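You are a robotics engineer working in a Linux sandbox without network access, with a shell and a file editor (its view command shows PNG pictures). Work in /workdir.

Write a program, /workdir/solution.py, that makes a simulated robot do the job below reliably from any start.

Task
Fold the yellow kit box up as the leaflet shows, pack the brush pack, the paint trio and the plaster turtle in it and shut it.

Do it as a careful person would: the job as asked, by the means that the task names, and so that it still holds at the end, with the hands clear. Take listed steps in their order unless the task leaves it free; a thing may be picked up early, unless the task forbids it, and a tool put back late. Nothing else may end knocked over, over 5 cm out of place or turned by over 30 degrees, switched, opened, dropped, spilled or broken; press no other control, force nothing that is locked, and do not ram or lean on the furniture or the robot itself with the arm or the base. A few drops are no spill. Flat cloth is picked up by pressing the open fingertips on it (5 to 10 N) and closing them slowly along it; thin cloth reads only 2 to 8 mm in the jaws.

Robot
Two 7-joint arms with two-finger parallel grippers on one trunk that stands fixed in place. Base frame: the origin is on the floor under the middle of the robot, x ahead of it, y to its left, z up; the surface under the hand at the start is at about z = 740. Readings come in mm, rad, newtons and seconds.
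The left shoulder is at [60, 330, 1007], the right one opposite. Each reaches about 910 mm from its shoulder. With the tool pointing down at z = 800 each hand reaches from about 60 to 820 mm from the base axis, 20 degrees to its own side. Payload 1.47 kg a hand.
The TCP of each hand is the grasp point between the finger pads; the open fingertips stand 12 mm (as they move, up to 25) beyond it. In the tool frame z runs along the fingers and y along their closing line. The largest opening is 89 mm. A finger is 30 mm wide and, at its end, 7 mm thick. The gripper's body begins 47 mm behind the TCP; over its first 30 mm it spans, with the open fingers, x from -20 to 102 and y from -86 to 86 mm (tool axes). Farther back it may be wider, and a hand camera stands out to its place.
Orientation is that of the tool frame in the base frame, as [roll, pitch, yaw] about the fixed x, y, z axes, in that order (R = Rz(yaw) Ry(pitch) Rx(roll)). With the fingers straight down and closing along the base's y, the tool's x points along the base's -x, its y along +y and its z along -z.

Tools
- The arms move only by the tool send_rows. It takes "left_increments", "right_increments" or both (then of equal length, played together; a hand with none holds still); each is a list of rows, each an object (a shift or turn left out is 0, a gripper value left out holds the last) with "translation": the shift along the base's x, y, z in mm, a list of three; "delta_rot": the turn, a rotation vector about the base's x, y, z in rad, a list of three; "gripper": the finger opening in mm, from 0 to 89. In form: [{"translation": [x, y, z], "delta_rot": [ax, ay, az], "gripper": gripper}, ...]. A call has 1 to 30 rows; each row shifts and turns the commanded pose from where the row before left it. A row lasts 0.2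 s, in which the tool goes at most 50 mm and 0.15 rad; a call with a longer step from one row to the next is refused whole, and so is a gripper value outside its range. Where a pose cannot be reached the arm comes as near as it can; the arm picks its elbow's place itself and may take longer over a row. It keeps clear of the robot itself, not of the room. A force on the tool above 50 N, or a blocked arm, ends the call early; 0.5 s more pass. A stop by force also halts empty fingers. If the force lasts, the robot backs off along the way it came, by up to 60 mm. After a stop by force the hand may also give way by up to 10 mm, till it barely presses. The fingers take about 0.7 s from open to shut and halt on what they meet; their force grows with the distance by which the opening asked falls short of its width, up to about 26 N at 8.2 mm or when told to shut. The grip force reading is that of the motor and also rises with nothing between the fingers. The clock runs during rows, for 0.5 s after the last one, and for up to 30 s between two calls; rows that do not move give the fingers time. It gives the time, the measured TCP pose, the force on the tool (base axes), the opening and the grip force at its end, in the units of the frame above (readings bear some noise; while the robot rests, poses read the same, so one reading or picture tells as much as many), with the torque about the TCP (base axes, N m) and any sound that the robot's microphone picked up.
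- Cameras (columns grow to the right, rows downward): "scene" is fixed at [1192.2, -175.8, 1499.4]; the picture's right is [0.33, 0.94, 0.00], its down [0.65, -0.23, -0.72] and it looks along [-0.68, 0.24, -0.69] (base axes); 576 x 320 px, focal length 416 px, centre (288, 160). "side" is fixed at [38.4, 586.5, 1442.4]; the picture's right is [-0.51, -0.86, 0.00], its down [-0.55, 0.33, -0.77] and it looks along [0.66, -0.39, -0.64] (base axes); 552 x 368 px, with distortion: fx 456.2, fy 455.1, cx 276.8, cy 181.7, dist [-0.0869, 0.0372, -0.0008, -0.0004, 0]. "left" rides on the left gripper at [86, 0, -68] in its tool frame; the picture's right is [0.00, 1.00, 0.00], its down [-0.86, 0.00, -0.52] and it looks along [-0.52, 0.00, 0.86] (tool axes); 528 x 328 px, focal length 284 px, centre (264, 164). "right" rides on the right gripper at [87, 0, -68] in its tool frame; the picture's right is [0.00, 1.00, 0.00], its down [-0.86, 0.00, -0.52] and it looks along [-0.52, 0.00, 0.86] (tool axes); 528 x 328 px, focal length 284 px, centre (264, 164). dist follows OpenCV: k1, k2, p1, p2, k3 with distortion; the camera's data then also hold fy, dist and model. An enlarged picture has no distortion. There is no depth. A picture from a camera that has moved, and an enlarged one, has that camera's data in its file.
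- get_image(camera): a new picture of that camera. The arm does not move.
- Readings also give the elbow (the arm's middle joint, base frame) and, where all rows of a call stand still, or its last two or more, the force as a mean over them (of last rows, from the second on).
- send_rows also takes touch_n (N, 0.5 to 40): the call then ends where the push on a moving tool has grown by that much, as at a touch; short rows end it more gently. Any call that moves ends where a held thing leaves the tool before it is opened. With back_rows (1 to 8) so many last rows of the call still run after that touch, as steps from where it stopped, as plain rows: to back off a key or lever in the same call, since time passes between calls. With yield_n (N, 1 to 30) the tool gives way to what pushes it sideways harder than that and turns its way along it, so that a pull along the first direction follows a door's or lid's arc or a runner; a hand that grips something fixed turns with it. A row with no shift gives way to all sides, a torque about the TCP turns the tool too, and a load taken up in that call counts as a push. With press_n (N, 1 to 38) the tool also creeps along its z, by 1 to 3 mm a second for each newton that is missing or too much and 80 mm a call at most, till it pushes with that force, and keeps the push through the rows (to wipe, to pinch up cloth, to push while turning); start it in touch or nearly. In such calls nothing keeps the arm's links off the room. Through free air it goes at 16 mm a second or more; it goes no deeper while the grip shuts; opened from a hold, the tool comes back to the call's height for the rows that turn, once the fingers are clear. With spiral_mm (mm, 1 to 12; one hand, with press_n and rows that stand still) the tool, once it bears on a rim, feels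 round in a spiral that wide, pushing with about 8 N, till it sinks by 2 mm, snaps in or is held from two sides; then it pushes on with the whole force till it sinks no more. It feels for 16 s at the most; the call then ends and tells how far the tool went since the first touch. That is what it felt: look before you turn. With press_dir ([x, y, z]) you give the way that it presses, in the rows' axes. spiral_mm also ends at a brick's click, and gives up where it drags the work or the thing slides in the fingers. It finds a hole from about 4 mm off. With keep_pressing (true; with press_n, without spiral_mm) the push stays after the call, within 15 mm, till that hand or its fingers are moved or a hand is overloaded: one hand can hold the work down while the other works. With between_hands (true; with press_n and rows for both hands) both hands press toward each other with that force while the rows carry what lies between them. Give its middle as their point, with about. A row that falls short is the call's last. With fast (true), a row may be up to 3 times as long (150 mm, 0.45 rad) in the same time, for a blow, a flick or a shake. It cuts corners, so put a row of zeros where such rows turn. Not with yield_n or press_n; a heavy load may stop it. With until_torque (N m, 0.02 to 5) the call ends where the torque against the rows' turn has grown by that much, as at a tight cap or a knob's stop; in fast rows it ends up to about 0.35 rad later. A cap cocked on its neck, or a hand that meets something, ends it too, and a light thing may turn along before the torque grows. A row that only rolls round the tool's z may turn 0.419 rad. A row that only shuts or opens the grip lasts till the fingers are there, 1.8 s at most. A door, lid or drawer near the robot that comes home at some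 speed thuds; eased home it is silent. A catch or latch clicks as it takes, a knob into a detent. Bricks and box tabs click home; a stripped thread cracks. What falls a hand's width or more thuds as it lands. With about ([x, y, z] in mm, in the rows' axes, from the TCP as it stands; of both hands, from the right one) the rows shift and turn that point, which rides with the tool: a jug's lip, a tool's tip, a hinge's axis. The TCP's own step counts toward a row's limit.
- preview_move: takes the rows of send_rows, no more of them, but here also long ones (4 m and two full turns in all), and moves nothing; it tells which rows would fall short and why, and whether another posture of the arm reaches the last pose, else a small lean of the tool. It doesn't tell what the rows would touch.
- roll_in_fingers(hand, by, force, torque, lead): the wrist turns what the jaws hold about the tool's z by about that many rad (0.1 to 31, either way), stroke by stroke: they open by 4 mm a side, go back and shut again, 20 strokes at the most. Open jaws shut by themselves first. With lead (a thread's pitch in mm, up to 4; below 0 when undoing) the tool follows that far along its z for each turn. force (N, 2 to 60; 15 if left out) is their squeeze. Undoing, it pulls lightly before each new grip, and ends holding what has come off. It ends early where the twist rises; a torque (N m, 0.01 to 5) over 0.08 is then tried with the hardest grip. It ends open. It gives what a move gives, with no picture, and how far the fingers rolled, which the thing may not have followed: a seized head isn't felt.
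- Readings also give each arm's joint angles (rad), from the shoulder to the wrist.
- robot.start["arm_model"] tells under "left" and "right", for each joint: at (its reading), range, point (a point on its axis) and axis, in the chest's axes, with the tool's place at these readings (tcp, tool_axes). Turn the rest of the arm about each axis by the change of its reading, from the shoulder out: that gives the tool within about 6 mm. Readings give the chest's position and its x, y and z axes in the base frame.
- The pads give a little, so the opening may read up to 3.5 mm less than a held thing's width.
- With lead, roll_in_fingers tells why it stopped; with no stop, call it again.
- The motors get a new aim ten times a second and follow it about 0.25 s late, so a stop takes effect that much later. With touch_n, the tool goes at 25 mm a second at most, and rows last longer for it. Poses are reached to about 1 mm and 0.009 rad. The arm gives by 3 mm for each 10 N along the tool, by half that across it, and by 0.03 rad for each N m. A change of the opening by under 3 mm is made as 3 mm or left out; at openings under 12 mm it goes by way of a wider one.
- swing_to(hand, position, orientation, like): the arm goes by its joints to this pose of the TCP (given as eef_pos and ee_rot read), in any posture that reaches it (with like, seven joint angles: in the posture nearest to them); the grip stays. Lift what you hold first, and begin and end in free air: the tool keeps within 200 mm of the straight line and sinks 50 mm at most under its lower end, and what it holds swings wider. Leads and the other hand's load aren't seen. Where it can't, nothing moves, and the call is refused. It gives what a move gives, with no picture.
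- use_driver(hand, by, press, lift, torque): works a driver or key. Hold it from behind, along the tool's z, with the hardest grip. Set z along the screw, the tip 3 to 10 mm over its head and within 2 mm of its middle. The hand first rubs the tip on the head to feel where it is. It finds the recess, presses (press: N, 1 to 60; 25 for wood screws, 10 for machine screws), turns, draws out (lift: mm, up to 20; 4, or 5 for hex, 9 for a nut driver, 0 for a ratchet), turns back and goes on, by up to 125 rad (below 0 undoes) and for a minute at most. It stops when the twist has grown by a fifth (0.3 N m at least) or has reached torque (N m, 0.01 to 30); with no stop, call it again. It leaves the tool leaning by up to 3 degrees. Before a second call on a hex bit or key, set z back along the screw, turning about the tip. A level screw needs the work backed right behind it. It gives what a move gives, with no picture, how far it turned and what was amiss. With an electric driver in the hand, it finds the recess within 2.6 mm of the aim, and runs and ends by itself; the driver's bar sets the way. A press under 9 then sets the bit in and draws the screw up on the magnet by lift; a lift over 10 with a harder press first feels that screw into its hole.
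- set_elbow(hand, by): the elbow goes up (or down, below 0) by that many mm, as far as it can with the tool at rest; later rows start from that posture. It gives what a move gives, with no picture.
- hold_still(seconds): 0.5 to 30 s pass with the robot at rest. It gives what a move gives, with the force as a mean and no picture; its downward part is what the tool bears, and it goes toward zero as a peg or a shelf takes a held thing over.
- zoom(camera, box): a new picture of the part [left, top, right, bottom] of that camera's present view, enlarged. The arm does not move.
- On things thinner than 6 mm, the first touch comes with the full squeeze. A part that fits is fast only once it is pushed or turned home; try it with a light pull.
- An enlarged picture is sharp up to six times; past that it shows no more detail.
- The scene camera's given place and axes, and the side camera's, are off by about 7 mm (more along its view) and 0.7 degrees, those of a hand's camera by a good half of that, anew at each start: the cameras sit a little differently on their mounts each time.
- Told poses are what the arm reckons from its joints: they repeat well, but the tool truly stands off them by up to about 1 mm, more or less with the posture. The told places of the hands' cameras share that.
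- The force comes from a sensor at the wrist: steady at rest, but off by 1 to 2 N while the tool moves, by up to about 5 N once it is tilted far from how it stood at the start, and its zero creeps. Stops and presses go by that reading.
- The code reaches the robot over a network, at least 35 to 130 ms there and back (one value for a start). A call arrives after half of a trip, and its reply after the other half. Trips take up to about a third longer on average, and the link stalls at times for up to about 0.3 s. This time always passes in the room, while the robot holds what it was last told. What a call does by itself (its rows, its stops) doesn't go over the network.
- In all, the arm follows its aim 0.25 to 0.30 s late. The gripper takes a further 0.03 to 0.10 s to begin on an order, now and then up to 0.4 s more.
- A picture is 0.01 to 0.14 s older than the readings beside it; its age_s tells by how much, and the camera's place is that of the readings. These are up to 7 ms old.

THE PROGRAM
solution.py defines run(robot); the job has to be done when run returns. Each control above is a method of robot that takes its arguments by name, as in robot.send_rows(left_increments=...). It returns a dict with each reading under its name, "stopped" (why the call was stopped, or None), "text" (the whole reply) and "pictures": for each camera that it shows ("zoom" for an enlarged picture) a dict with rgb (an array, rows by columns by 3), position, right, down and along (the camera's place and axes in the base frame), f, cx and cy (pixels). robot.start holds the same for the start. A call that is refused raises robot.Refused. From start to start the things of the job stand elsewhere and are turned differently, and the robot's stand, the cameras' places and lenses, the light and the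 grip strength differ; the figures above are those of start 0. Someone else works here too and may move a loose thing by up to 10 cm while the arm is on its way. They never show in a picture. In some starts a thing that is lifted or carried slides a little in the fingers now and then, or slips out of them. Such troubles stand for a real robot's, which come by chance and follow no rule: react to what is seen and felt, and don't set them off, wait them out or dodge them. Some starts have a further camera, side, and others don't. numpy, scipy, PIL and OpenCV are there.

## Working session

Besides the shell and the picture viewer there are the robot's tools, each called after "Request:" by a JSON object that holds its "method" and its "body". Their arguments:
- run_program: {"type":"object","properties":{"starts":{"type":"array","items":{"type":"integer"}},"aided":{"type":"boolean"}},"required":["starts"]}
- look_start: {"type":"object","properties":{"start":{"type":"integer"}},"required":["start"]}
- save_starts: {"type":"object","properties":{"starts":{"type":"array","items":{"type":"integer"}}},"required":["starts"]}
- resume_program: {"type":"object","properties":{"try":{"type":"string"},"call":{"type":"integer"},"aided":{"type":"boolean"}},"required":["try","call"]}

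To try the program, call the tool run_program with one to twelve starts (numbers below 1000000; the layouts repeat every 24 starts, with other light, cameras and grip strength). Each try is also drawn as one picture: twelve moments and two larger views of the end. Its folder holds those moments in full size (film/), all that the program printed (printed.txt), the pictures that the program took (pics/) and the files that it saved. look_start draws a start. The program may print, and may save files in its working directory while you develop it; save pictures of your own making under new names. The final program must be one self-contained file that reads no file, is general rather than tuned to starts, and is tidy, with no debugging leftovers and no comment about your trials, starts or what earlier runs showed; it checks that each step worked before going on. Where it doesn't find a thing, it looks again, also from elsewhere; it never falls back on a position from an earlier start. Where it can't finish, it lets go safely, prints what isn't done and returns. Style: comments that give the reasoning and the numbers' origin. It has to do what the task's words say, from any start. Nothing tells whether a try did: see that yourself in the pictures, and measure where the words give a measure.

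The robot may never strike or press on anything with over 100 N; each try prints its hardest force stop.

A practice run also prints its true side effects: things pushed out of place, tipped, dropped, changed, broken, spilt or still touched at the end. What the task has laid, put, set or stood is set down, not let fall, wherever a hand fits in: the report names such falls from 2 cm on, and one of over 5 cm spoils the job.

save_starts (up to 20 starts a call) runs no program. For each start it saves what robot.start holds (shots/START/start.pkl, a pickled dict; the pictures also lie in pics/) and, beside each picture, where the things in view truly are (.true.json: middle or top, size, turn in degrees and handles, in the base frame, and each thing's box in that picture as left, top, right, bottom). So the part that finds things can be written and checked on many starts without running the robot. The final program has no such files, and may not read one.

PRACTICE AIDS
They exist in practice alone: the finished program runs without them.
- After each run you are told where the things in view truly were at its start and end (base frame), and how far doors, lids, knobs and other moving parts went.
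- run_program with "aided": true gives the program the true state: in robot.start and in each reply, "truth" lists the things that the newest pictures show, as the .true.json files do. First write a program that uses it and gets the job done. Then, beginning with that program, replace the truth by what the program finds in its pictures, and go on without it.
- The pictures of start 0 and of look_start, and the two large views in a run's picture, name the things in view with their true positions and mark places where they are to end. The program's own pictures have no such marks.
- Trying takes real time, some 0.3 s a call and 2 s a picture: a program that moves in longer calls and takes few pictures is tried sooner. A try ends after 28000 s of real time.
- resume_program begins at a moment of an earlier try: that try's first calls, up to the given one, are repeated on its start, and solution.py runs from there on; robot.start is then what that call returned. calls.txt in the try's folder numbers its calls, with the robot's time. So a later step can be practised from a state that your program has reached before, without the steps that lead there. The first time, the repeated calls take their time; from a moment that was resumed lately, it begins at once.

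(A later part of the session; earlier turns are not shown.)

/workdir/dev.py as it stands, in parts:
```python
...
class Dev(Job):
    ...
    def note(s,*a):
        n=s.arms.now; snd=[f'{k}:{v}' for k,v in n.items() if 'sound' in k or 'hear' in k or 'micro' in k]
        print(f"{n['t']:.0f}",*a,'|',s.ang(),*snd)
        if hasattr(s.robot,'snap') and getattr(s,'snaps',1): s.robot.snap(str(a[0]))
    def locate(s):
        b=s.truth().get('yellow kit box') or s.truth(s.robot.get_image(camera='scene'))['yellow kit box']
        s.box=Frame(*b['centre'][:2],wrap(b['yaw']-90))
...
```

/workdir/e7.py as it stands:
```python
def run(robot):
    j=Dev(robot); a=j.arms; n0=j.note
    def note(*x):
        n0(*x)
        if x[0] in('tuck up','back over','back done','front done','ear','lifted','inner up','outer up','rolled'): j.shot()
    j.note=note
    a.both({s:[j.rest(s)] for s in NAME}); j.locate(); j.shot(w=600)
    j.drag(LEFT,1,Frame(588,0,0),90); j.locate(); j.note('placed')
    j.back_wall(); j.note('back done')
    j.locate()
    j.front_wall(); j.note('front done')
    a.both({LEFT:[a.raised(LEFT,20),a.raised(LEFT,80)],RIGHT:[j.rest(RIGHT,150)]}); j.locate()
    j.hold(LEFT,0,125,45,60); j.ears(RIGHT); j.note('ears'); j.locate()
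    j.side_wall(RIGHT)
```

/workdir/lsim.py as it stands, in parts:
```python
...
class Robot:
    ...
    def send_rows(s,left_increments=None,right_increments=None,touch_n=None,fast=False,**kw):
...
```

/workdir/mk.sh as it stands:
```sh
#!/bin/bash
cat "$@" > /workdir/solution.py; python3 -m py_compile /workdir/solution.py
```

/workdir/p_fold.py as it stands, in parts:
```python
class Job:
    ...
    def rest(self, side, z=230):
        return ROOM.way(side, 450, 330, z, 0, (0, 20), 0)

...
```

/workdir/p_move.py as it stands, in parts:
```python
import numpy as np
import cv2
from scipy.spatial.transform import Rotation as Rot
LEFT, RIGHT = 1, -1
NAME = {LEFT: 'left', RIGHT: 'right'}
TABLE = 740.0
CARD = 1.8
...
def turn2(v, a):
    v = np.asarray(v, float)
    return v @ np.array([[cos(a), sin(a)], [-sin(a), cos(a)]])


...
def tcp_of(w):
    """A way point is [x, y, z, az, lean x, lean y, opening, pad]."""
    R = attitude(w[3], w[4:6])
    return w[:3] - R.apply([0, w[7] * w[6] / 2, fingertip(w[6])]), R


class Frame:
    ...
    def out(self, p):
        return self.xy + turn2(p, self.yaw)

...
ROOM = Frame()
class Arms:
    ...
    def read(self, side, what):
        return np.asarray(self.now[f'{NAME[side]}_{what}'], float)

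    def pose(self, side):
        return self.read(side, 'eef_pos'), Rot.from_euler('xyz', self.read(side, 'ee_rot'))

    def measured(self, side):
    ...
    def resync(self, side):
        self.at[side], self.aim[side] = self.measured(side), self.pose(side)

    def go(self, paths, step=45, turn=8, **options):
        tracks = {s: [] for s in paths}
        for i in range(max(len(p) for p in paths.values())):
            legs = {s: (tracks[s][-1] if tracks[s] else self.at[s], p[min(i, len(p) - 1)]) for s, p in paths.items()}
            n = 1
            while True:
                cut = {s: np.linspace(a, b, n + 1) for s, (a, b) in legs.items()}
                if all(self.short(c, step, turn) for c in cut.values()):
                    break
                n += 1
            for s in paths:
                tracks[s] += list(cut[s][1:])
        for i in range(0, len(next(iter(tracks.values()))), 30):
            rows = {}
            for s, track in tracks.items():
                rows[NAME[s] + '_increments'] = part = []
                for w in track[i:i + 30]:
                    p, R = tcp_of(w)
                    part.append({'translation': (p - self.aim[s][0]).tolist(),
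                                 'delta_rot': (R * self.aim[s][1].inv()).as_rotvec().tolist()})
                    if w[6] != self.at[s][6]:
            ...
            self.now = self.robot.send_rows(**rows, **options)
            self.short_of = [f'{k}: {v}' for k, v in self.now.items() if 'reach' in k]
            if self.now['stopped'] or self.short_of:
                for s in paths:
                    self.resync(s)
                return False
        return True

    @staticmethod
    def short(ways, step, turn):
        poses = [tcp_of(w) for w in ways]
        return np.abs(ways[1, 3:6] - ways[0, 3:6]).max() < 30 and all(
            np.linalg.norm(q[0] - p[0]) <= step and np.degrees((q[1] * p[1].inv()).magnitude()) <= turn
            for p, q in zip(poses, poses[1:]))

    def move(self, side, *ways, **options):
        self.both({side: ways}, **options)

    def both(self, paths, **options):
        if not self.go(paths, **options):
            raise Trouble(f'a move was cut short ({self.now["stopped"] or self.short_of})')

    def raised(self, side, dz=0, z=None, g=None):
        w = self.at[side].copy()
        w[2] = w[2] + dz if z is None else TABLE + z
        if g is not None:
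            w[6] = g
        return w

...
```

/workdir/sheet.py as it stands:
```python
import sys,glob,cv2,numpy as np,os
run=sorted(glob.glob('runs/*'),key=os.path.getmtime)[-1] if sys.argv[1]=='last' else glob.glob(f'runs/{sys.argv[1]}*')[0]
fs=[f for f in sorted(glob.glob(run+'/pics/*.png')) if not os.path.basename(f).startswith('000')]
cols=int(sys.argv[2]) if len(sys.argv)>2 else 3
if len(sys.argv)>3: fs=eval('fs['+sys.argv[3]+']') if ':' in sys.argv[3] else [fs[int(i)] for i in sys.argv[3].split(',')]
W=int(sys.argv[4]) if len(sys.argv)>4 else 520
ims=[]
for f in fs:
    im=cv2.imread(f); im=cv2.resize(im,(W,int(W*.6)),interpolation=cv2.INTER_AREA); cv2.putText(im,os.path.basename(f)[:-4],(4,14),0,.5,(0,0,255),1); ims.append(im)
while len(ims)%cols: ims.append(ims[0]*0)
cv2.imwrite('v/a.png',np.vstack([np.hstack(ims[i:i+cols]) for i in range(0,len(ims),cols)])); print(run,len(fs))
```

```bash
cd /workdir && ls -la --time-style=full-iso runs/012_start1[79]/ | head -30 && sed -i "s/hasattr(s.robot,'snap')/hasattr(type(s.robot),'snap')/" dev.py && ./mk.sh p_move.py p_fold.py dev.py e7.py
```

```text
runs/012_start17/:
total 1028
drwxr-xr-x  4 agent agent    4096 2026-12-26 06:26:23.517080875 +0000 .
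drwxr-xr-x 13 agent agent    4096 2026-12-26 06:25:54.885079829 +0000 ..
-rw-r--r--  1 agent agent      74 1970-01-01 00:00:00.000000000 +0000 calls.txt
drwxr-xr-x  2 agent agent    4096 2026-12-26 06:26:23.505080875 +0000 film
-rw-r--r--  1 agent agent 1008392 1970-01-01 00:00:00.000000000 +0000 film.png
drwxr-xr-x  2 agent agent    4096 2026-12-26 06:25:55.274334839 +0000 pics
-rw-r--r--  1 agent agent    1096 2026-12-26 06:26:05.053080200 +0000 printed.txt
-rw-r--r--  1 agent agent   14286 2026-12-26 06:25:54.740263781 +0000 solution.py

runs/012_start19/:
total 1032
drwxr-xr-x  4 agent agent    4096 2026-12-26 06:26:22.745080847 +0000 .
drwxr-xr-x 13 agent agent    4096 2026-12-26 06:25:54.885079829 +0000 ..
-rw-r--r--  1 agent agent      73 1970-01-01 00:00:00.000000000 +0000 calls.txt
drwxr-xr-x  2 agent agent    4096 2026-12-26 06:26:22.737080846 +0000 film
-rw-r--r--  1 agent agent 1013114 1970-01-01 00:00:00.000000000 +0000 film.png
drwxr-xr-x  2 agent agent    4096 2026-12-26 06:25:55.444232179 +0000 pics
-rw-r--r--  1 agent agent    1094 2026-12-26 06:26:03.885080157 +0000 printed.txt
-rw-r--r--  1 agent agent   14286 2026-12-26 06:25:54.888247582 +0000 solution.py
```

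Request:
{"method": "run_program", "body": {"starts": [17], "aided": true}}

```text
start 17: the program crashed; ended at 52 s after 30 calls; force stops 0; side effects: kit box is still touched; picture: runs/013_start17/film.png
truly, at the start (base frame, mm): yellow kit box middle [646.0, -32.0, 741.0], turned 113.0 degrees; brush pack middle [734.0, -356.0, 748.0], turned -97.0 degrees; yellow kit box inside top [643.0, -33.0, 742.0], turned 113.0 degrees; paint trio middle [621.0, -321.0, 749.0], turned 135.0 degrees; plaster turtle middle [585.0, 272.0, 749.0], turned 16.0 degrees; yellow kit box right inner wall middle [577.0, 133.0, 741.0], turned to 0.0 degrees (shut 90.0, open 0.0); yellow kit box left lid wing middle [539.0, -189.0, 741.0], turned to 0.0 degrees (shut 90.0, open 0.0); yellow kit box tuck flap middle [430.0, -123.0, 741.0], turned to -0.0 degrees (shut 90.0, open 0.0); yellow kit box right back ear middle [531.0, 40.0, 741.0], turned to 0.0 degrees (shut 90.0, open 0.0); yellow kit box right lid wing middle [459.0, 1.0, 741.0], turned to 0.0 degrees (shut 90.0, open 0.0); yellow kit box right wall top middle [588.0, 106.0, 741.0], turned to 0.0 degrees (shut 90.0, open 0.0); yellow kit box lid middle [500.0, -94.0, 741.0], turned to -0.0 degrees (shut 90.0, open 0.0); yellow kit box right outer wall middle [600.0, 78.0, 741.0], turned to -0.0 degrees (shut 90.0, open 0.0); yellow kit box left back ear middle [618.0, -164.0, 741.0], turned to 0.0 degrees (shut 90.0, open 0.0); yellow kit box back wall middle [573.0, -63.0, 741.0], turned to -0.0 degrees (shut 90.0, open 0.0); yellow kit box right front ear middle [675.0, 101.0, 741.0], turned to -0.0 degrees (shut 90.0, open 0.0)
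truly, at the end (base frame, mm): yellow kit box middle [620.0, -9.0, 741.0], turned 102.0 degrees; brush pack middle [734.0, -356.0, 748.0], turned -97.0 degrees; yellow kit box inside top [616.0, -10.0, 742.0], turned 102.0 degrees; paint trio middle [621.0, -321.0, 749.0], turned 135.0 degrees; plaster turtle middle [585.0, 272.0, 749.0], turned 16.0 degrees; yellow kit box right outer wall middle [595.0, 108.0, 741.0], turned to 0.0 degrees (shut 90.0, open 0.0); yellow kit box right wall top middle [588.0, 137.0, 741.0], turned to 0.9 degrees (shut 90.0, open 0.0); yellow kit box right back ear middle [520.0, 83.0, 741.0], turned to 0.1 degrees (shut 90.0, open 0.0); yellow kit box right front ear middle [673.0, 116.0, 741.0], turned to 0.1 degrees (shut 90.0, open 0.0); yellow kit box right inner wall middle [582.0, 166.0, 742.0], turned to 0.1 degrees (shut 90.0, open 0.0); yellow kit box back wall middle [542.0, -26.0, 741.0], turned to 0.0 degrees (shut 90.0, open 0.0); yellow kit box front wall middle [698.0, 8.0, 741.0], turned to 0.0 degrees (shut 90.0, open 0.0); yellow kit box left front ear middle [720.0, -101.0, 741.0], turned to 0.1 degrees (shut 90.0, open 0.0); yellow kit box left outer wall middle [645.0, -125.0, 741.0], turned to 0.0 degrees (shut 90.0, open 0.0); yellow kit box right lid wing middle [442.0, 58.0, 741.0], turned to 0.1 degrees (shut 90.0, open 0.0); yellow kit box left wall top middle [652.0, -155.0, 741.0], turned to 0.0 degrees (shut 90.0, open 0.0)
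truly, parts that move: yellow kit box right inner wall turns from 90 (shut) to 0 (open) degrees: 0 at the start, 0 to 0.1 on the way, 0.1 at the end; yellow kit box left lid wing turns from 90 (shut) to 0 (open) degrees: 0 at the start, 0 to 0 on the way, 0 at the end; yellow kit box tuck flap turns from 90 (shut) to 0 (open) degrees: -0 at the start, -0 to -0 on the way, -0 at the end; yellow kit box right back ear turns from 90 (shut) to 0 (open) degrees: 0 at the start, 0 to 0.1 on the way, 0.1 at the end; yellow kit box right lid wing turns from 90 (shut) to 0 (open) degrees: 0 at the start, 0 to 0.1 on the way, 0.1 at the end; yellow kit box right wall top turns from 90 (shut) to 0 (open) degrees: 0 at the start, 0 to 0.9 on the way, 0.9 at the end; yellow kit box lid turns from 90 (shut) to 0 (open) degrees: -0 at the start, -0 to -0 on the way, 0 at the end; yellow kit box right outer wall turns from 90 (shut) to 0 (open) degrees: -0 at the start, -0.1 to -0 on the way, 0 at the end
   shot LFe? RFe? F? LO? RW? box=[646.0, -32.0, 741.0],23.0,0
11 press [-1.2  0.6  6.1] | LFe? LT? LI? LW? Tk? box=[647.0, -32.0, 741.0],23.0,0
12 dragged [ 1.4 -1.7  5.4] | LFe? LT? LI? LW? Tk? box=[619.0, -9.0, 741.0],12.0,0
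14 placed | LFe? LT? LI? LW? Tk? box=[618.0, -8.0, 741.0],12.0,0
19 press [-2.2  1.  10.7] | LBe? LT? LI? LW? Tk? box=[619.0, -8.0, 741.0],12.0,0
25 at tuck [-31.1  -7.3   6. ] | LFe? LBe? LO? LT? LI? box=[619.0, -8.0, 741.0],12.0,0
27 tuck up [-0.6 -0.5  0.4] | LFe? LBe? LO? LT? LI? box=[619.0, -8.0, 741.0],12.0,0
   shot LFe? LBe? LO? LT? LI? box=[619.0, -8.0, 741.0],12.0,0
29 pinched [ 0.  -0.9  0.2] 0.0 | LFe? LBe? LO? LT? LI? box=[619.0, -8.0, 741.0],12.0,0
34 pulled [-0.5 -0.9  0.5] | LFe? LBe? LO? LT? LI? box=[619.0, -8.0, 741.0],12.0,0
38 back over [ 0.1 -0.1  0. ] | LFe? F? LO? LT? LI? box=[619.0, -8.0, 741.0],12.0,0
   shot LFe? F? LO? LT? LI? box=[619.0, -8.0, 741.0],12.0,0
40 back return [ 0.3 -0.4 -0.2] | LFe? LBe? LO? LT? LI? box=[619.0, -8.0, 741.0],12.0,0
46 back done | LFe? LBe? LO? LT? LI? box=[619.0, -8.0, 741.0],12.0,0
   shot LFe? LBe? LO? LT? LI? box=[619.0, -8.0, 741.0],12.0,0
49 press [-1.9  1.1  8.5] | LFe? LT? LI? LW? Tk? box=[620.0, -9.0, 741.0],12.0,0
Traceback (most recent call last):
  File "solution.py", line 325, in run
    j.front_wall(); j.note('front done')
    ~~~~~~~~~~~~^^
  File "solution.py", line 253, in front_wall
    self.lift_edge(s, way, 55.7)
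    ~~~~~~~~~~~~~~^^^^^^^^^^^^^^
  File "solution.py", line 239, in lift_edge
    a.move(s, way(L + 5, 90), way(L + 5, 10))
    ~~~~~~^^^^^^^^^^^^^^^^^^^^^^^^^^^^^^^^^^^
  File "solution.py", line 132, in move
    self.both({side: ways}, **options)
    ~~~~~~~~~^^^^^^^^^^^^^^^^^^^^^^^^^
  File "solution.py", line 136, in both
    raise Trouble(f'a move was cut short ({self.now["stopped"] or self.short_of})')
<run_path>.Trouble: a move was cut short (['right hand out of reach, approached as far as the arm can: row 11 (row 11: the arm is stretched; short by 20.0 mm and 0.052 rad)'])
```

```bash
cd /workdir && cat runs/013_start17/printed.txt && python3 sheet.py last 4 : 480
```

```text
   shot LFe? RFe? F? LO? RW? box=[646.0, -32.0, 741.0],23.0,0
11 press [-1.2  0.6  6.1] | LFe? LT? LI? LW? Tk? box=[647.0, -32.0, 741.0],23.0,0
12 dragged [ 1.4 -1.7  5.4] | LFe? LT? LI? LW? Tk? box=[619.0, -9.0, 741.0],12.0,0
14 placed | LFe? LT? LI? LW? Tk? box=[618.0, -8.0, 741.0],12.0,0
19 press [-2.2  1.  10.7] | LBe? LT? LI? LW? Tk? box=[619.0, -8.0, 741.0],12.0,0
25 at tuck [-31.1  -7.3   6. ] | LFe? LBe? LO? LT? LI? box=[619.0, -8.0, 741.0],12.0,0
27 tuck up [-0.6 -0.5  0.4] | LFe? LBe? LO? LT? LI? box=[619.0, -8.0, 741.0],12.0,0
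   shot LFe? LBe? LO? LT? LI? box=[619.0, -8.0, 741.0],12.0,0
29 pinched [ 0.  -0.9  0.2] 0.0 | LFe? LBe? LO? LT? LI? box=[619.0, -8.0, 741.0],12.0,0
34 pulled [-0.5 -0.9  0.5] | LFe? LBe? LO? LT? LI? box=[619.0, -8.0, 741.0],12.0,0
38 back over [ 0.1 -0.1  0. ] | LFe? F? LO? LT? LI? box=[619.0, -8.0, 741.0],12.0,0
   shot LFe? F? LO? LT? LI? box=[619.0, -8.0, 741.0],12.0,0
40 back return [ 0.3 -0.4 -0.2] | LFe? LBe? LO? LT? LI? box=[619.0, -8.0, 741.0],12.0,0
46 back done | LFe? LBe? LO? LT? LI? box=[619.0, -8.0, 741.0],12.0,0
   shot LFe? LBe? LO? LT? LI? box=[619.0, -8.0, 741.0],12.0,0
49 press [-1.9  1.1  8.5] | LFe? LT? LI? LW? Tk? box=[620.0, -9.0, 741.0],12.0,0
Traceback (most recent call last):
  File "solution.py", line 325, in run
    j.front_wall(); j.note('front done')
    ~~~~~~~~~~~~^^
  File "solution.py", line 253, in front_wall
    self.lift_edge(s, way, 55.7)
    ~~~~~~~~~~~~~~^^^^^^^^^^^^^^
  File "solution.py", line 239, in lift_edge
    a.move(s, way(L + 5, 90), way(L + 5, 10))
    ~~~~~~^^^^^^^^^^^^^^^^^^^^^^^^^^^^^^^^^^^
  File "solution.py", line 132, in move
    self.both({side: ways}, **options)
    ~~~~~~~~~^^^^^^^^^^^^^^^^^^^^^^^^^
  File "solution.py", line 136, in both
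    raise Trouble(f'a move was cut short ({self.now["stopped"] or self.short_of})')
<run_path>.Trouble: a move was cut short (['right hand out of reach, approached as far as the arm can: row 11 (row 11: the arm is stretched; short by 20.0 mm and 0.052 rad)'])
runs/013_start17 4
```

```bash
cd /workdir
cat > e8.py <<'E'
def run(robot):
    j=Dev(robot); a=j.arms
    a.both({s:[j.rest(s)] for s in NAME}); j.locate()
    def trial(Y,g,depth,dyaw,dxy,X=0,step=20):
        j.locate(); b=j.box
        def way(f,z): return np.array([*f.out([X,Y]),TABLE+z,f.yaw-90,0,0,g,0])
        a.move(LEFT,way(b,14)); a.move(LEFT,way(b,CARD),way(b,CARD-depth),step=12); F=a.read(LEFT,'wrist_force')
        j.locate(); b0=j.box
        n=int(abs(dyaw)/6)+1
        a.move(LEFT,*[way(Frame(*(b.xy+t*np.array(dxy)),b.yaw+t*dyaw),CARD-depth) for t in np.linspace(0,1,n+1)[1:]],step=step)
        F1=a.read(LEFT,'wrist_force'); T=a.read(LEFT,'wrist_torque'); a.move(LEFT,a.raised(LEFT,z=14)); j.locate()
        print((Y,g,depth,dyaw,dxy),F,F1,T*1000,'got',j.box.xy-b0.xy,j.box.yaw-b0.yaw)
    trial(149,88,5,-30,(-40,0)); trial(149,88,8,30,(0,0)); trial(149,88,2.5,-30,(0,0)); trial(119,88,7,30,(0,0))
    trial(149,88,5,0,(-60,0)); trial(149,88,5,0,(0,60)); trial(0,0,5,0,(60,0)); trial(0,0,5,0,(0,-60),step=8)
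E
./mk.sh p_move.py p_fold.py dev.py e8.py
```

```text
(no output)
```

Request:
{"method": "run_program", "body": {"starts": [17], "aided": true}}

```text
start 17: the program crashed; ended at 11 s after 4 calls; force stops 0; side effects: kit box right side is still touched; kit box right roll is still touched; kit box right inner is still touched; picture: runs/014_start17/film.png
truly, at the start (base frame, mm): yellow kit box middle [646.0, -32.0, 741.0], turned 113.0 degrees; brush pack middle [734.0, -356.0, 748.0], turned -97.0 degrees; yellow kit box inside top [643.0, -33.0, 742.0], turned 113.0 degrees; paint trio middle [621.0, -321.0, 749.0], turned 135.0 degrees; plaster turtle middle [585.0, 272.0, 749.0], turned 16.0 degrees; yellow kit box right inner wall middle [577.0, 133.0, 741.0], turned to 0.0 degrees (shut 90.0, open 0.0); yellow kit box left lid wing middle [539.0, -189.0, 741.0], turned to 0.0 degrees (shut 90.0, open 0.0); yellow kit box tuck flap middle [430.0, -123.0, 741.0], turned to -0.0 degrees (shut 90.0, open 0.0); yellow kit box right back ear middle [531.0, 40.0, 741.0], turned to 0.0 degrees (shut 90.0, open 0.0); yellow kit box right lid wing middle [459.0, 1.0, 741.0], turned to 0.0 degrees (shut 90.0, open 0.0); yellow kit box right wall top middle [588.0, 106.0, 741.0], turned to 0.0 degrees (shut 90.0, open 0.0); yellow kit box lid middle [500.0, -94.0, 741.0], turned to -0.0 degrees (shut 90.0, open 0.0); yellow kit box right outer wall middle [600.0, 78.0, 741.0], turned to -0.0 degrees (shut 90.0, open 0.0); yellow kit box left back ear middle [618.0, -164.0, 741.0], turned to 0.0 degrees (shut 90.0, open 0.0); yellow kit box back wall middle [573.0, -63.0, 741.0], turned to -0.0 degrees (shut 90.0, open 0.0); yellow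 kit box right front ear middle [675.0, 101.0, 741.0], turned to -0.0 degrees (shut 90.0, open 0.0)
truly, at the end (base frame, mm): yellow kit box middle [635.0, -34.0, 741.0], turned 104.0 degrees; brush pack middle [734.0, -356.0, 748.0], turned -97.0 degrees; yellow kit box inside top [631.0, -35.0, 742.0], turned 104.0 degrees; paint trio middle [621.0, -321.0, 749.0], turned 135.0 degrees; plaster turtle middle [585.0, 272.0, 749.0], turned 16.0 degrees; yellow kit box right wall top middle [599.0, 111.0, 741.0], turned to 0.0 degrees (shut 90.0, open 0.0); yellow kit box right outer wall middle [606.0, 82.0, 741.0], turned to -0.0 degrees (shut 90.0, open 0.0); yellow kit box right inner wall middle [592.0, 140.0, 741.0], turned to -0.0 degrees (shut 90.0, open 0.0); yellow kit box right front ear middle [684.0, 93.0, 741.0], turned to 0.0 degrees (shut 90.0, open 0.0); yellow kit box right back ear middle [532.0, 55.0, 741.0], turned to 0.0 degrees (shut 90.0, open 0.0); yellow kit box front wall middle [712.0, -14.0, 741.0], turned to 0.0 degrees (shut 90.0, open 0.0); yellow kit box right lid wing middle [454.0, 28.0, 741.0], turned to 0.0 degrees (shut 90.0, open 0.0); yellow kit box back wall middle [557.0, -53.0, 741.0], turned to -0.0 degrees (shut 90.0, open 0.0); yellow kit box lid middle [481.0, -72.0, 741.0], turned to 0.0 degrees (shut 90.0, open 0.0); yellow kit box left outer wall middle [663.0, -149.0, 741.0], turned to -0.0 degrees (shut 90.0, open 0.0); yellow kit box left front ear middle [737.0, -123.0, 741.0], turned to 0.0 degrees (shut 90.0, open 0.0)
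truly, parts that move: yellow kit box right inner wall turns from 90 (shut) to 0 (open) degrees: 0 at the start, 0 to 0 on the way, -0 at the end; yellow kit box left lid wing turns from 90 (shut) to 0 (open) degrees: 0 at the start, 0 to 0 on the way, 0 at the end; yellow kit box tuck flap turns from 90 (shut) to 0 (open) degrees: -0 at the start, -0 to -0 on the way, -0 at the end; yellow kit box right back ear turns from 90 (shut) to 0 (open) degrees: 0 at the start, 0 to 0 on the way, 0 at the end; yellow kit box right lid wing turns from 90 (shut) to 0 (open) degrees: 0 at the start, 0 to 0 on the way, 0 at the end; yellow kit box right wall top turns from 90 (shut) to 0 (open) degrees: 0 at the start, 0 to 0 on the way, 0 at the end; yellow kit box lid turns from 90 (shut) to 0 (open) degrees: -0 at the start, -0 to -0 on the way, 0 at the end; yellow kit box right outer wall turns from 90 (shut) to 0 (open) degrees: -0 at the start, -0 to -0 on the way, -0 at the end
Traceback (most recent call last):
  File "solution.py", line 327, in run
    trial(149,88,5,-30,(-40,0)); trial(149,88,8,30,(0,0)); trial(149,88,2.5,-30,(0,0)); trial(119,88,7,30,(0,0))
    ~~~~~^^^^^^^^^^^^^^^^^^^^^^
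  File "solution.py", line 324, in trial
    a.move(LEFT,*[way(Frame(*(b.xy+t*np.array(dxy)),b.yaw+t*dyaw),CARD-depth) for t in np.linspace(0,1,n+1)[1:]],step=step)
    ~~~~~~^^^^^^^^^^^^^^^^^^^^^^^^^^^^^^^^^^^^^^^^^^^^^^^^^^^^^^^^^^^^^^^^^^^^^^^^^^^^^^^^^^^^^^^^^^^^^^^^^^^^^^^^^^^^^^^^^
  File "solution.py", line 132, in move
    self.both({side: ways}, **options)
    ~~~~~~~~~^^^^^^^^^^^^^^^^^^^^^^^^^
  File "solution.py", line 136, in both
    raise Trouble(f'a move was cut short ({self.now["stopped"] or self.short_of})')
<run_path>.Trouble: a move was cut short (stopped in row 4 (left hand): the held thing left the tool; the commanded pose is now the measured one)
```

```bash
cd /workdir && python3 - <<'E'
s=open('p_move.py').read()
i=s.index("        for i in range(0, len(next(iter(tracks"); j=s.index("    @staticmethod")
s=s[:i]+'''        done, count = 0, len(next(iter(tracks.values())))
        while done < count:
            rows = {NAME[s] + '_increments': [self.row(s, w) for w in track[done:done + 30]] for s, track in tracks.items()}
            self.now = self.robot.send_rows(**rows, **options)
            self.short_of = [f'{k}: {v}' for k, v in self.now.items() if 'reach' in k]
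            stop = self.now['stopped'] or ''
            if stop or self.short_of:
                for s in paths:
                    self.resync(s)
                if carrying or 'held thing' not in stop:
                    return False
                # Card that slides off the fingers counts as a lost load: go on with the row that was broken off.
                done += max(int(re.search(r'row (\\d+)', stop).group(1)) - 1, 1)
                print('resume', stop)
                return done >= count or self.go({s: track[done:] for s, track in tracks.items()}, step + 1, turn + .2, **options)
            done += 30
        return True

    def row(self, side, w):
        p, R = tcp_of(w)
        row = {'translation': (p - self.aim[side][0]).tolist(), 'delta_rot': (R * self.aim[side][1].inv()).as_rotvec().tolist()}
        if w[6] != self.at[side][6]:
            row['gripper'] = float(w[6])
        self.at[side], self.aim[side] = w, (p, R)
        return row

'''+s[j:]
s=s.replace("def go(self, paths, step=45, turn=8, **options)","def go(self, paths, step=45, turn=8, carrying=False, **options)").replace("import numpy as np\n","import re\n\nimport numpy as np\n",1)
s=s.replace("        self.at[side], self.aim[side] = self.measured(side), self.pose(side)","        self.at[side], self.aim[side] = self.measured(side), self.pose(side)\n        self.at[side][6] += 1e-6")
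s=s.replace("{'gripper': float(w[6])}","{'gripper': float(w[6])}")
s=s.replace("row['gripper'] = float(w[6])","row['gripper'] = round(float(w[6]), 2)")
open('p_move.py','w').write(s)
E
cat >> dev.py <<'E'
def run(robot):
    import traceback
    j=Dev(robot)
    try: main(j,j.arms)
    except Exception as e: print('ERR',[f'{f.name}:{f.lineno}' for f in traceback.extract_tb(e.__traceback__)][1:],repr(e))
E
sed -i 's/^def run(robot):/def main(j,a):/; s/^    j=Dev(robot); a=j.arms$//; s/^    j=Dev(robot); a=j.arms; /    /' e7.py e8.py
./mk.sh p_move.py p_fold.py dev.py e8.py
```

```text
(no output)
```

Request:
{"method": "run_program", "body": {"starts": [17], "aided": true}}

```text
start 17: the program ran to its end; ended at 42 s after 31 calls; force stops 1, the hardest at 50 N; side effects: kit box is still touched; picture: runs/015_start17/film.png
truly, at the start (base frame, mm): yellow kit box middle [646.0, -32.0, 741.0], turned 113.0 degrees; brush pack middle [734.0, -356.0, 748.0], turned -97.0 degrees; yellow kit box inside top [643.0, -33.0, 742.0], turned 113.0 degrees; paint trio middle [621.0, -321.0, 749.0], turned 135.0 degrees; plaster turtle middle [585.0, 272.0, 749.0], turned 16.0 degrees; yellow kit box right inner wall middle [577.0, 133.0, 741.0], turned to 0.0 degrees (shut 90.0, open 0.0); yellow kit box left lid wing middle [539.0, -189.0, 741.0], turned to 0.0 degrees (shut 90.0, open 0.0); yellow kit box tuck flap middle [430.0, -123.0, 741.0], turned to -0.0 degrees (shut 90.0, open 0.0); yellow kit box right back ear middle [531.0, 40.0, 741.0], turned to 0.0 degrees (shut 90.0, open 0.0); yellow kit box right lid wing middle [459.0, 1.0, 741.0], turned to 0.0 degrees (shut 90.0, open 0.0); yellow kit box right wall top middle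 [588.0, 106.0, 741.0], turned to 0.0 degrees (shut 90.0, open 0.0); yellow kit box lid middle [500.0, -94.0, 741.0], turned to -0.0 degrees (shut 90.0, open 0.0); yellow kit box right outer wall middle [600.0, 78.0, 741.0], turned to -0.0 degrees (shut 90.0, open 0.0); yellow kit box left back ear middle [618.0, -164.0, 741.0], turned to 0.0 degrees (shut 90.0, open 0.0); yellow kit box back wall middle [573.0, -63.0, 741.0], turned to -0.0 degrees (shut 90.0, open 0.0); yellow kit box right front ear middle [675.0, 101.0, 741.0], turned to -0.0 degrees (shut 90.0, open 0.0)
truly, at the end (base frame, mm): yellow kit box middle [596.0, 19.0, 741.0], turned 124.0 degrees; brush pack middle [734.0, -356.0, 748.0], turned -97.0 degrees; yellow kit box inside top [593.0, 17.0, 742.0], turned 124.0 degrees; paint trio middle [621.0, -321.0, 749.0], turned 135.0 degrees; plaster turtle middle [585.0, 272.0, 749.0], turned 16.0 degrees; yellow kit box front wall middle [661.0, 65.0, 741.0], turned to 0.2 degrees (shut 90.0, open 0.0); yellow kit box back wall middle [530.0, -26.0, 741.0], turned to 0.0 degrees (shut 90.0, open 0.0); yellow kit box left outer wall middle [663.0, -79.0, 741.0], turned to 0.2 degrees (shut 90.0, open 0.0); yellow kit box left front ear middle [723.0, -28.0, 741.0], turned to 0.2 degrees (shut 90.0, open 0.0); yellow kit box right outer wall middle [528.0, 118.0, 741.0], turned to 0.1 degrees (shut 90.0, open 0.0); yellow kit box left back ear middle [594.0, -116.0, 741.0], turned to 0.3 degrees (shut 90.0, open 0.0); yellow kit box right front ear middle [598.0, 155.0, 741.0], turned to 0.2 degrees (shut 90.0, open 0.0); yellow kit box left wall top middle [680.0, -104.0, 741.0], turned to 0.0 degrees (shut 90.0, open 0.0); yellow kit box right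 back ear middle [468.0, 67.0, 741.0], turned to 0.3 degrees (shut 90.0, open 0.0); yellow kit box right wall top middle [511.0, 143.0, 741.0], turned to -0.0 degrees (shut 90.0, open 0.0); yellow kit box left inner wall middle [697.0, -128.0, 741.0], turned to 0.0 degrees (shut 90.0, open 0.0)
truly, parts that move: yellow kit box right inner wall turns from 90 (shut) to 0 (open) degrees: 0 at the start, -0.1 to 0.2 on the way, 0.1 at the end; yellow kit box left lid wing turns from 90 (shut) to 0 (open) degrees: 0 at the start, 0 to 0 on the way, 0 at the end; yellow kit box tuck flap turns from 90 (shut) to 0 (open) degrees: -0 at the start, -0 to -0 on the way, 0 at the end; yellow kit box right back ear turns from 90 (shut) to 0 (open) degrees: 0 at the start, -0.1 to 0.3 on the way, 0.3 at the end; yellow kit box right lid wing turns from 90 (shut) to 0 (open) degrees: 0 at the start, 0 to 0.1 on the way, 0.1 at the end; yellow kit box right wall top turns from 90 (shut) to 0 (open) degrees: 0 at the start, -0.1 to 0.4 on the way, -0 at the end; yellow kit box lid turns from 90 (shut) to 0 (open) degrees: -0 at the start, -0.1 to -0 on the way, 0 at the end; yellow kit box right outer wall turns from 90 (shut) to 0 (open) degrees: -0 at the start, -0 to 0.1 on the way, 0.1 at the end
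resume stopped in row 4 (left hand): the held thing left the tool; the commanded pose is now the measured one
resume stopped in row 1 (left hand): the held thing left the tool; the commanded pose is now the measured one
(149, 88, 5, -30, (-40, 0)) [-3.3  2.  10.4] [-2.8 -0.5 10. ] [-50. 390. 130.] got [-25.   0.] -21.0
resume stopped in row 5 (left hand): the held thing left the tool; the commanded pose is now the measured one
resume stopped in row 1 (left hand): the held thing left the tool; the commanded pose is now the measured one
(149, 88, 8, 30, (0, 0)) [-4.2  2.6 13.1] [ 3.9  1.8 13.3] [ 200. -400. -140.] got [-5.  0.] 24.0
(149, 88, 2.5, -30, (0, 0)) [-1.3  0.9  5.8] [-2.2  0.5  7.9] [-30. 320.  10.] got [4. 2.] -17.0
resume stopped in row 6 (left hand): the held thing left the tool; the commanded pose is now the measured one
resume stopped in row 1 (left hand): the held thing left the tool; the commanded pose is now the measured one
(119, 88, 7, 30, (0, 0)) [-2.   1.4 11. ] [ 4.2  1.2 10.7] [190. -90. -90.] got [-10.  -1.] 21.0
(149, 88, 5, 0, (-60, 0)) [-2.6  1.7  9.8] [ 2.9 -0.8  5.8] [ 180. -140. -100.] got [-30.   8.] 6.0
(149, 88, 5, 0, (0, 60)) [-2.5  2.1  9.9] [ 1.3 -3.1  7. ] [-210.  340.  120.] got [-4. 44.] -1.0
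ERR ['main:343', 'trial:339', 'move:142', 'both:146'] Trouble('a move was cut short (stopped in row 3 (left hand): the force on the tool passed its limit at 50 N (the readings are from after the stop); the commanded pose is now the measured one)')
```

```bash
cd /workdir && tail -5 runs/015_start17/calls.txt; sed -n 339p solution.py; ls runs/015_start17/film; grep -n "mu\|slid" e[2-5].py | head
```

```text
27 37.3 s send_rows
28 38.1 s send_rows
29 39.7 s send_rows
30 40.9 s send_rows
31 42.1 s send_rows
        a.move(LEFT,*[way(Frame(*(b.xy+t*np.array(dxy)),b.yaw+t*dyaw),CARD-depth) for t in np.linspace(0,1,n+1)[1:]],step=step)
00_0s.png
01_5s.png
02_5s.png
03_11s.png
04_17s.png
05_23s.png
06_23s.png
07_28s.png
08_33s.png
09_40s.png
10_40s.png
11_42s.png
```

View /workdir/runs/015_start17/film.png

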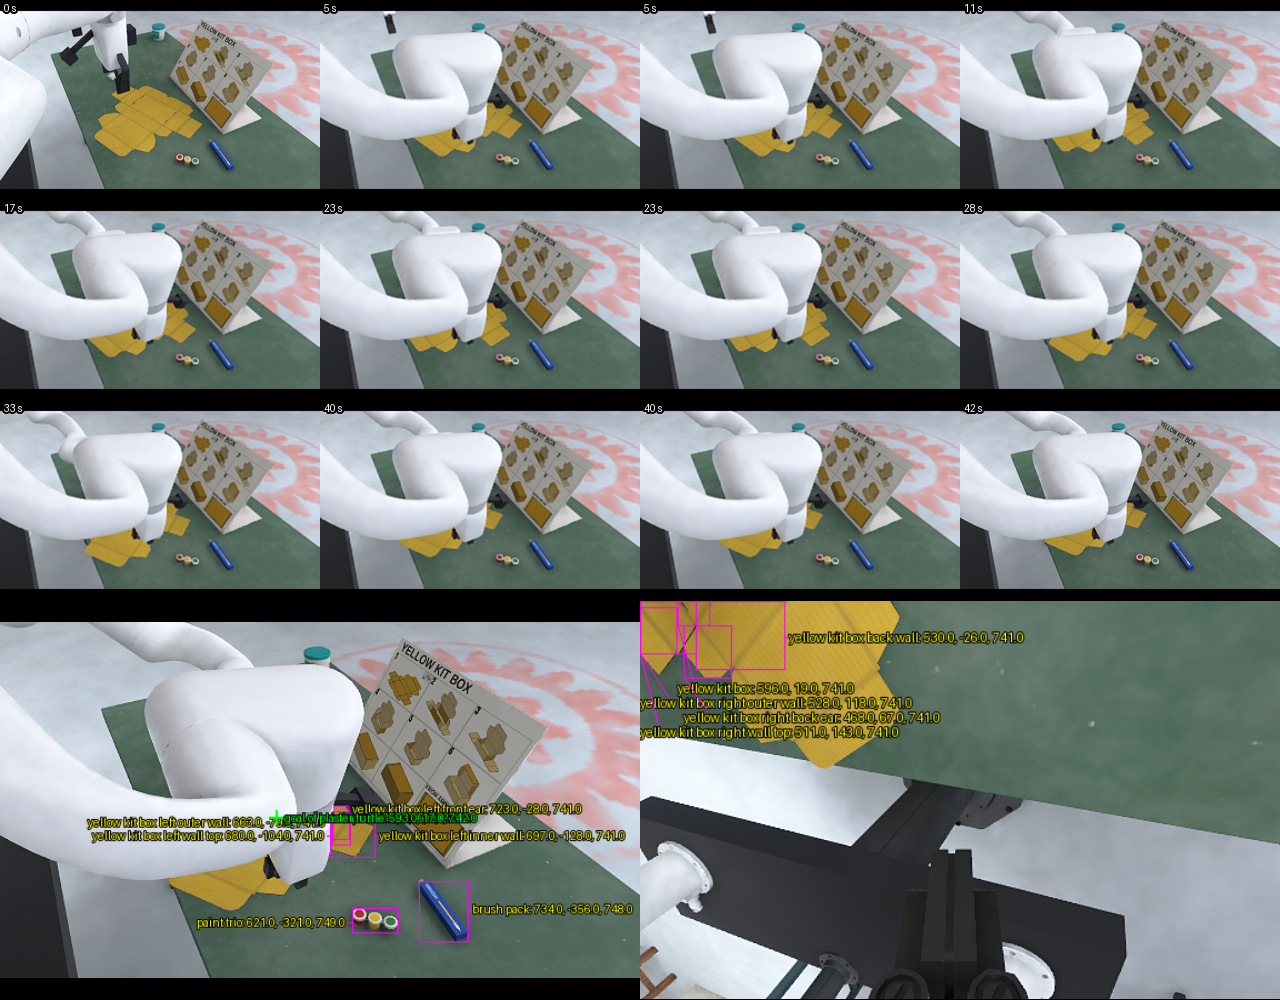

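```bash
cd /workdir && cat > e8.py <<'E'
def main(j,a):
    a.both({LEFT:[j.rest(LEFT)],RIGHT:[ROOM.way(RIGHT,300,450,300,0,(0,20))]}); j.locate()
    def trial(Y,g,depth,dyaw,dxy,X=0,step=20,lean=(0,0),az=-90,dz=0,**kw):
        j.locate(); b=j.box
        def way(f,z): return np.array([*f.out([X,Y]),TABLE+z+dz,f.yaw+az,*turn2(lean,f.yaw),g,0])
        a.move(LEFT,way(b,20)); a.move(LEFT,way(b,CARD),way(b,CARD-depth),step=12); F=a.read(LEFT,'wrist_force')
        j.locate(); b0=j.box
        n=int(abs(dyaw)/6)+1
        ok=a.go({LEFT:[way(Frame(*(b.xy+t*np.array(dxy)),b.yaw+t*dyaw),CARD-depth) for t in np.linspace(0,1,n+1)[1:]]},step=step,**kw)
        F1=a.read(LEFT,'wrist_force'); a.move(LEFT,a.raised(LEFT,dz=20)); a.resync(LEFT); j.locate()
        print((Y,g,depth,dyaw,dxy,step,lean,az,kw),ok,F,F1,'got',j.box.xy-b0.xy,j.box.yaw-b0.yaw)
    trial(119,0,3,0,(-50,0),step=4); trial(119,0,3,0,(-50,0),step=10); trial(119,0,3,0,(50,0),step=4)
    trial(119,0,3,0,(-50,0),step=10,press_n=6); trial(119,0,3,0,(50,0),step=10,press_n=6)
    trial(119,0,3,0,(-50,0),step=10,lean=(0,25),dz=6); trial(119,0,3,0,(50,0),step=10,lean=(0,25),az=0,dz=2.7)
    trial(149,88,4,-25,(0,0),step=5); trial(149,88,4,25,(0,0),step=5,press_n=10)
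E
sed -i "s/^                print('resume', stop)/                print('resume', done)/" p_move.py
./mk.sh p_move.py p_fold.py dev.py e8.py
```

```text
(no output)
```

Request:
{"method": "run_program", "body": {"starts": [17], "aided": true}}

```text
start 17: the program ran to its end; ended at 61 s after 37 calls; force stops 0; side effects: none; picture: runs/016_start17/film.png
truly, at the start (base frame, mm): yellow kit box middle [646.0, -32.0, 741.0], turned 113.0 degrees; brush pack middle [734.0, -356.0, 748.0], turned -97.0 degrees; yellow kit box inside top [643.0, -33.0, 742.0], turned 113.0 degrees; paint trio middle [621.0, -321.0, 749.0], turned 135.0 degrees; plaster turtle middle [585.0, 272.0, 749.0], turned 16.0 degrees; yellow kit box right inner wall middle [577.0, 133.0, 741.0], turned to 0.0 degrees (shut 90.0, open 0.0); yellow kit box left lid wing middle [539.0, -189.0, 741.0], turned to 0.0 degrees (shut 90.0, open 0.0); yellow kit box tuck flap middle [430.0, -123.0, 741.0], turned to -0.0 degrees (shut 90.0, open 0.0); yellow kit box right back ear middle [531.0, 40.0, 741.0], turned to 0.0 degrees (shut 90.0, open 0.0); yellow kit box right lid wing middle [459.0, 1.0, 741.0], turned to 0.0 degrees (shut 90.0, open 0.0); yellow kit box right wall top middle [588.0, 106.0, 741.0], turned to 0.0 degrees (shut 90.0, open 0.0); yellow kit box lid middle [500.0, -94.0, 741.0], turned to -0.0 degrees (shut 90.0, open 0.0); yellow kit box right outer wall middle [600.0, 78.0, 741.0], turned to -0.0 degrees (shut 90.0, open 0.0); yellow kit box left back ear middle [618.0, -164.0, 741.0], turned to 0.0 degrees (shut 90.0, open 0.0); yellow kit box back wall middle [573.0, -63.0, 741.0], turned to -0.0 degrees (shut 90.0, open 0.0); yellow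 kit box right front ear middle [675.0, 101.0, 741.0], turned to -0.0 degrees (shut 90.0, open 0.0)
truly, at the end (base frame, mm): yellow kit box middle [622.0, -24.0, 741.0], turned 123.0 degrees; brush pack middle [734.0, -356.0, 748.0], turned -97.0 degrees; yellow kit box inside top [619.0, -26.0, 742.0], turned 123.0 degrees; paint trio middle [621.0, -321.0, 749.0], turned 135.0 degrees; plaster turtle middle [585.0, 272.0, 749.0], turned 16.0 degrees; yellow kit box right wall top middle [540.0, 101.0, 741.0], turned to -0.3 degrees (shut 90.0, open 0.0); yellow kit box right inner wall middle [524.0, 126.0, 741.0], turned to 0.3 degrees (shut 90.0, open 0.0); yellow kit box right outer wall middle [557.0, 76.0, 741.0], turned to 0.0 degrees (shut 90.0, open 0.0); yellow kit box right back ear middle [496.0, 26.0, 741.0], turned to -0.0 degrees (shut 90.0, open 0.0); yellow kit box right front ear middle [627.0, 112.0, 741.0], turned to 0.1 degrees (shut 90.0, open 0.0); yellow kit box right lid wing middle [431.0, -25.0, 741.0], turned to 0.1 degrees (shut 90.0, open 0.0); yellow kit box back wall middle [555.0, -68.0, 741.0], turned to 0.0 degrees (shut 90.0, open 0.0); yellow kit box front wall middle [689.0, 19.0, 741.0], turned to 0.1 degrees (shut 90.0, open 0.0); yellow kit box lid middle [489.0, -111.0, 741.0], turned to 0.0 degrees (shut 90.0, open 0.0); yellow kit box tuck flap middle [425.0, -152.0, 741.0], turned to 0.0 degrees (shut 90.0, open 0.0); yellow kit box left back ear middle [617.0, -160.0, 741.0], turned to 0.0 degrees (shut 90.0, open 0.0)
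truly, parts that move: yellow kit box right inner wall turns from 90 (shut) to 0 (open) degrees: 0 at the start, -0.1 to 0.4 on the way, 0.3 at the end; yellow kit box left lid wing turns from 90 (shut) to 0 (open) degrees: 0 at the start, 0 to 0 on the way, 0 at the end; yellow kit box tuck flap turns from 90 (shut) to 0 (open) degrees: -0 at the start, -0 to -0 on the way, 0 at the end; yellow kit box right back ear turns from 90 (shut) to 0 (open) degrees: 0 at the start, 0 to 0.2 on the way, -0 at the end; yellow kit box right lid wing turns from 90 (shut) to 0 (open) degrees: 0 at the start, 0 to 0.1 on the way, 0.1 at the end; yellow kit box right wall top turns from 90 (shut) to 0 (open) degrees: 0 at the start, -0.3 to 0.8 on the way, -0.3 at the end; yellow kit box lid turns from 90 (shut) to 0 (open) degrees: -0 at the start, -0 to -0 on the way, 0 at the end; yellow kit box right outer wall turns from 90 (shut) to 0 (open) degrees: -0 at the start, -0 to -0 on the way, 0 at the end
(119, 0, 3, 0, (-50, 0), 4, (0, 0), -90, {}) True [-1.2  0.7  5.2] [1.7 0.7 5.6] got [-38.   4.] 3.0
(119, 0, 3, 0, (-50, 0), 10, (0, 0), -90, {}) True [-2.   1.   7.3] [2.7 0.5 5.7] got [-45.   2.] 3.0
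(119, 0, 3, 0, (50, 0), 4, (0, 0), -90, {}) True [ 0.  -0.1  3.4] [-2.2 -0.6  6.3] got [42. -2.] -2.0
(119, 0, 3, 0, (-50, 0), 10, (0, 0), -90, {'press_n': 6}) True [-1.9  0.8  6.7] [3.1 0.2 6.7] got [-37.   3.] 3.0
(119, 0, 3, 0, (50, 0), 10, (0, 0), -90, {'press_n': 6}) True [-2.   1.3  6. ] [-2.9  0.4  7.2] got [43. -2.] -2.0
(119, 0, 3, 0, (-50, 0), 10, (0, 25), -90, {}) True [-1.6  0.5  5.7] [ 2.  -0.1  4.4] got [-37.   5.] 4.0
(119, 0, 3, 0, (50, 0), 10, (0, 25), 0, {}) True [-0.4  0.6  4.3] [-2.7  0.2  6.6] got [44. -2.] -2.0
resume 1
(149, 88, 4, -25, (0, 0), 5, (0, 0), -90, {}) True [-1.6  1.5  5.8] [-2.  -0.9  6.7] got [1. 2.] -14.0
(149, 88, 4, 25, (0, 0), 5, (0, 0), -90, {'press_n': 10}) True [-2.6  1.1  8. ] [4.3 1.4 9.2] got [1. 0.] 17.0
```

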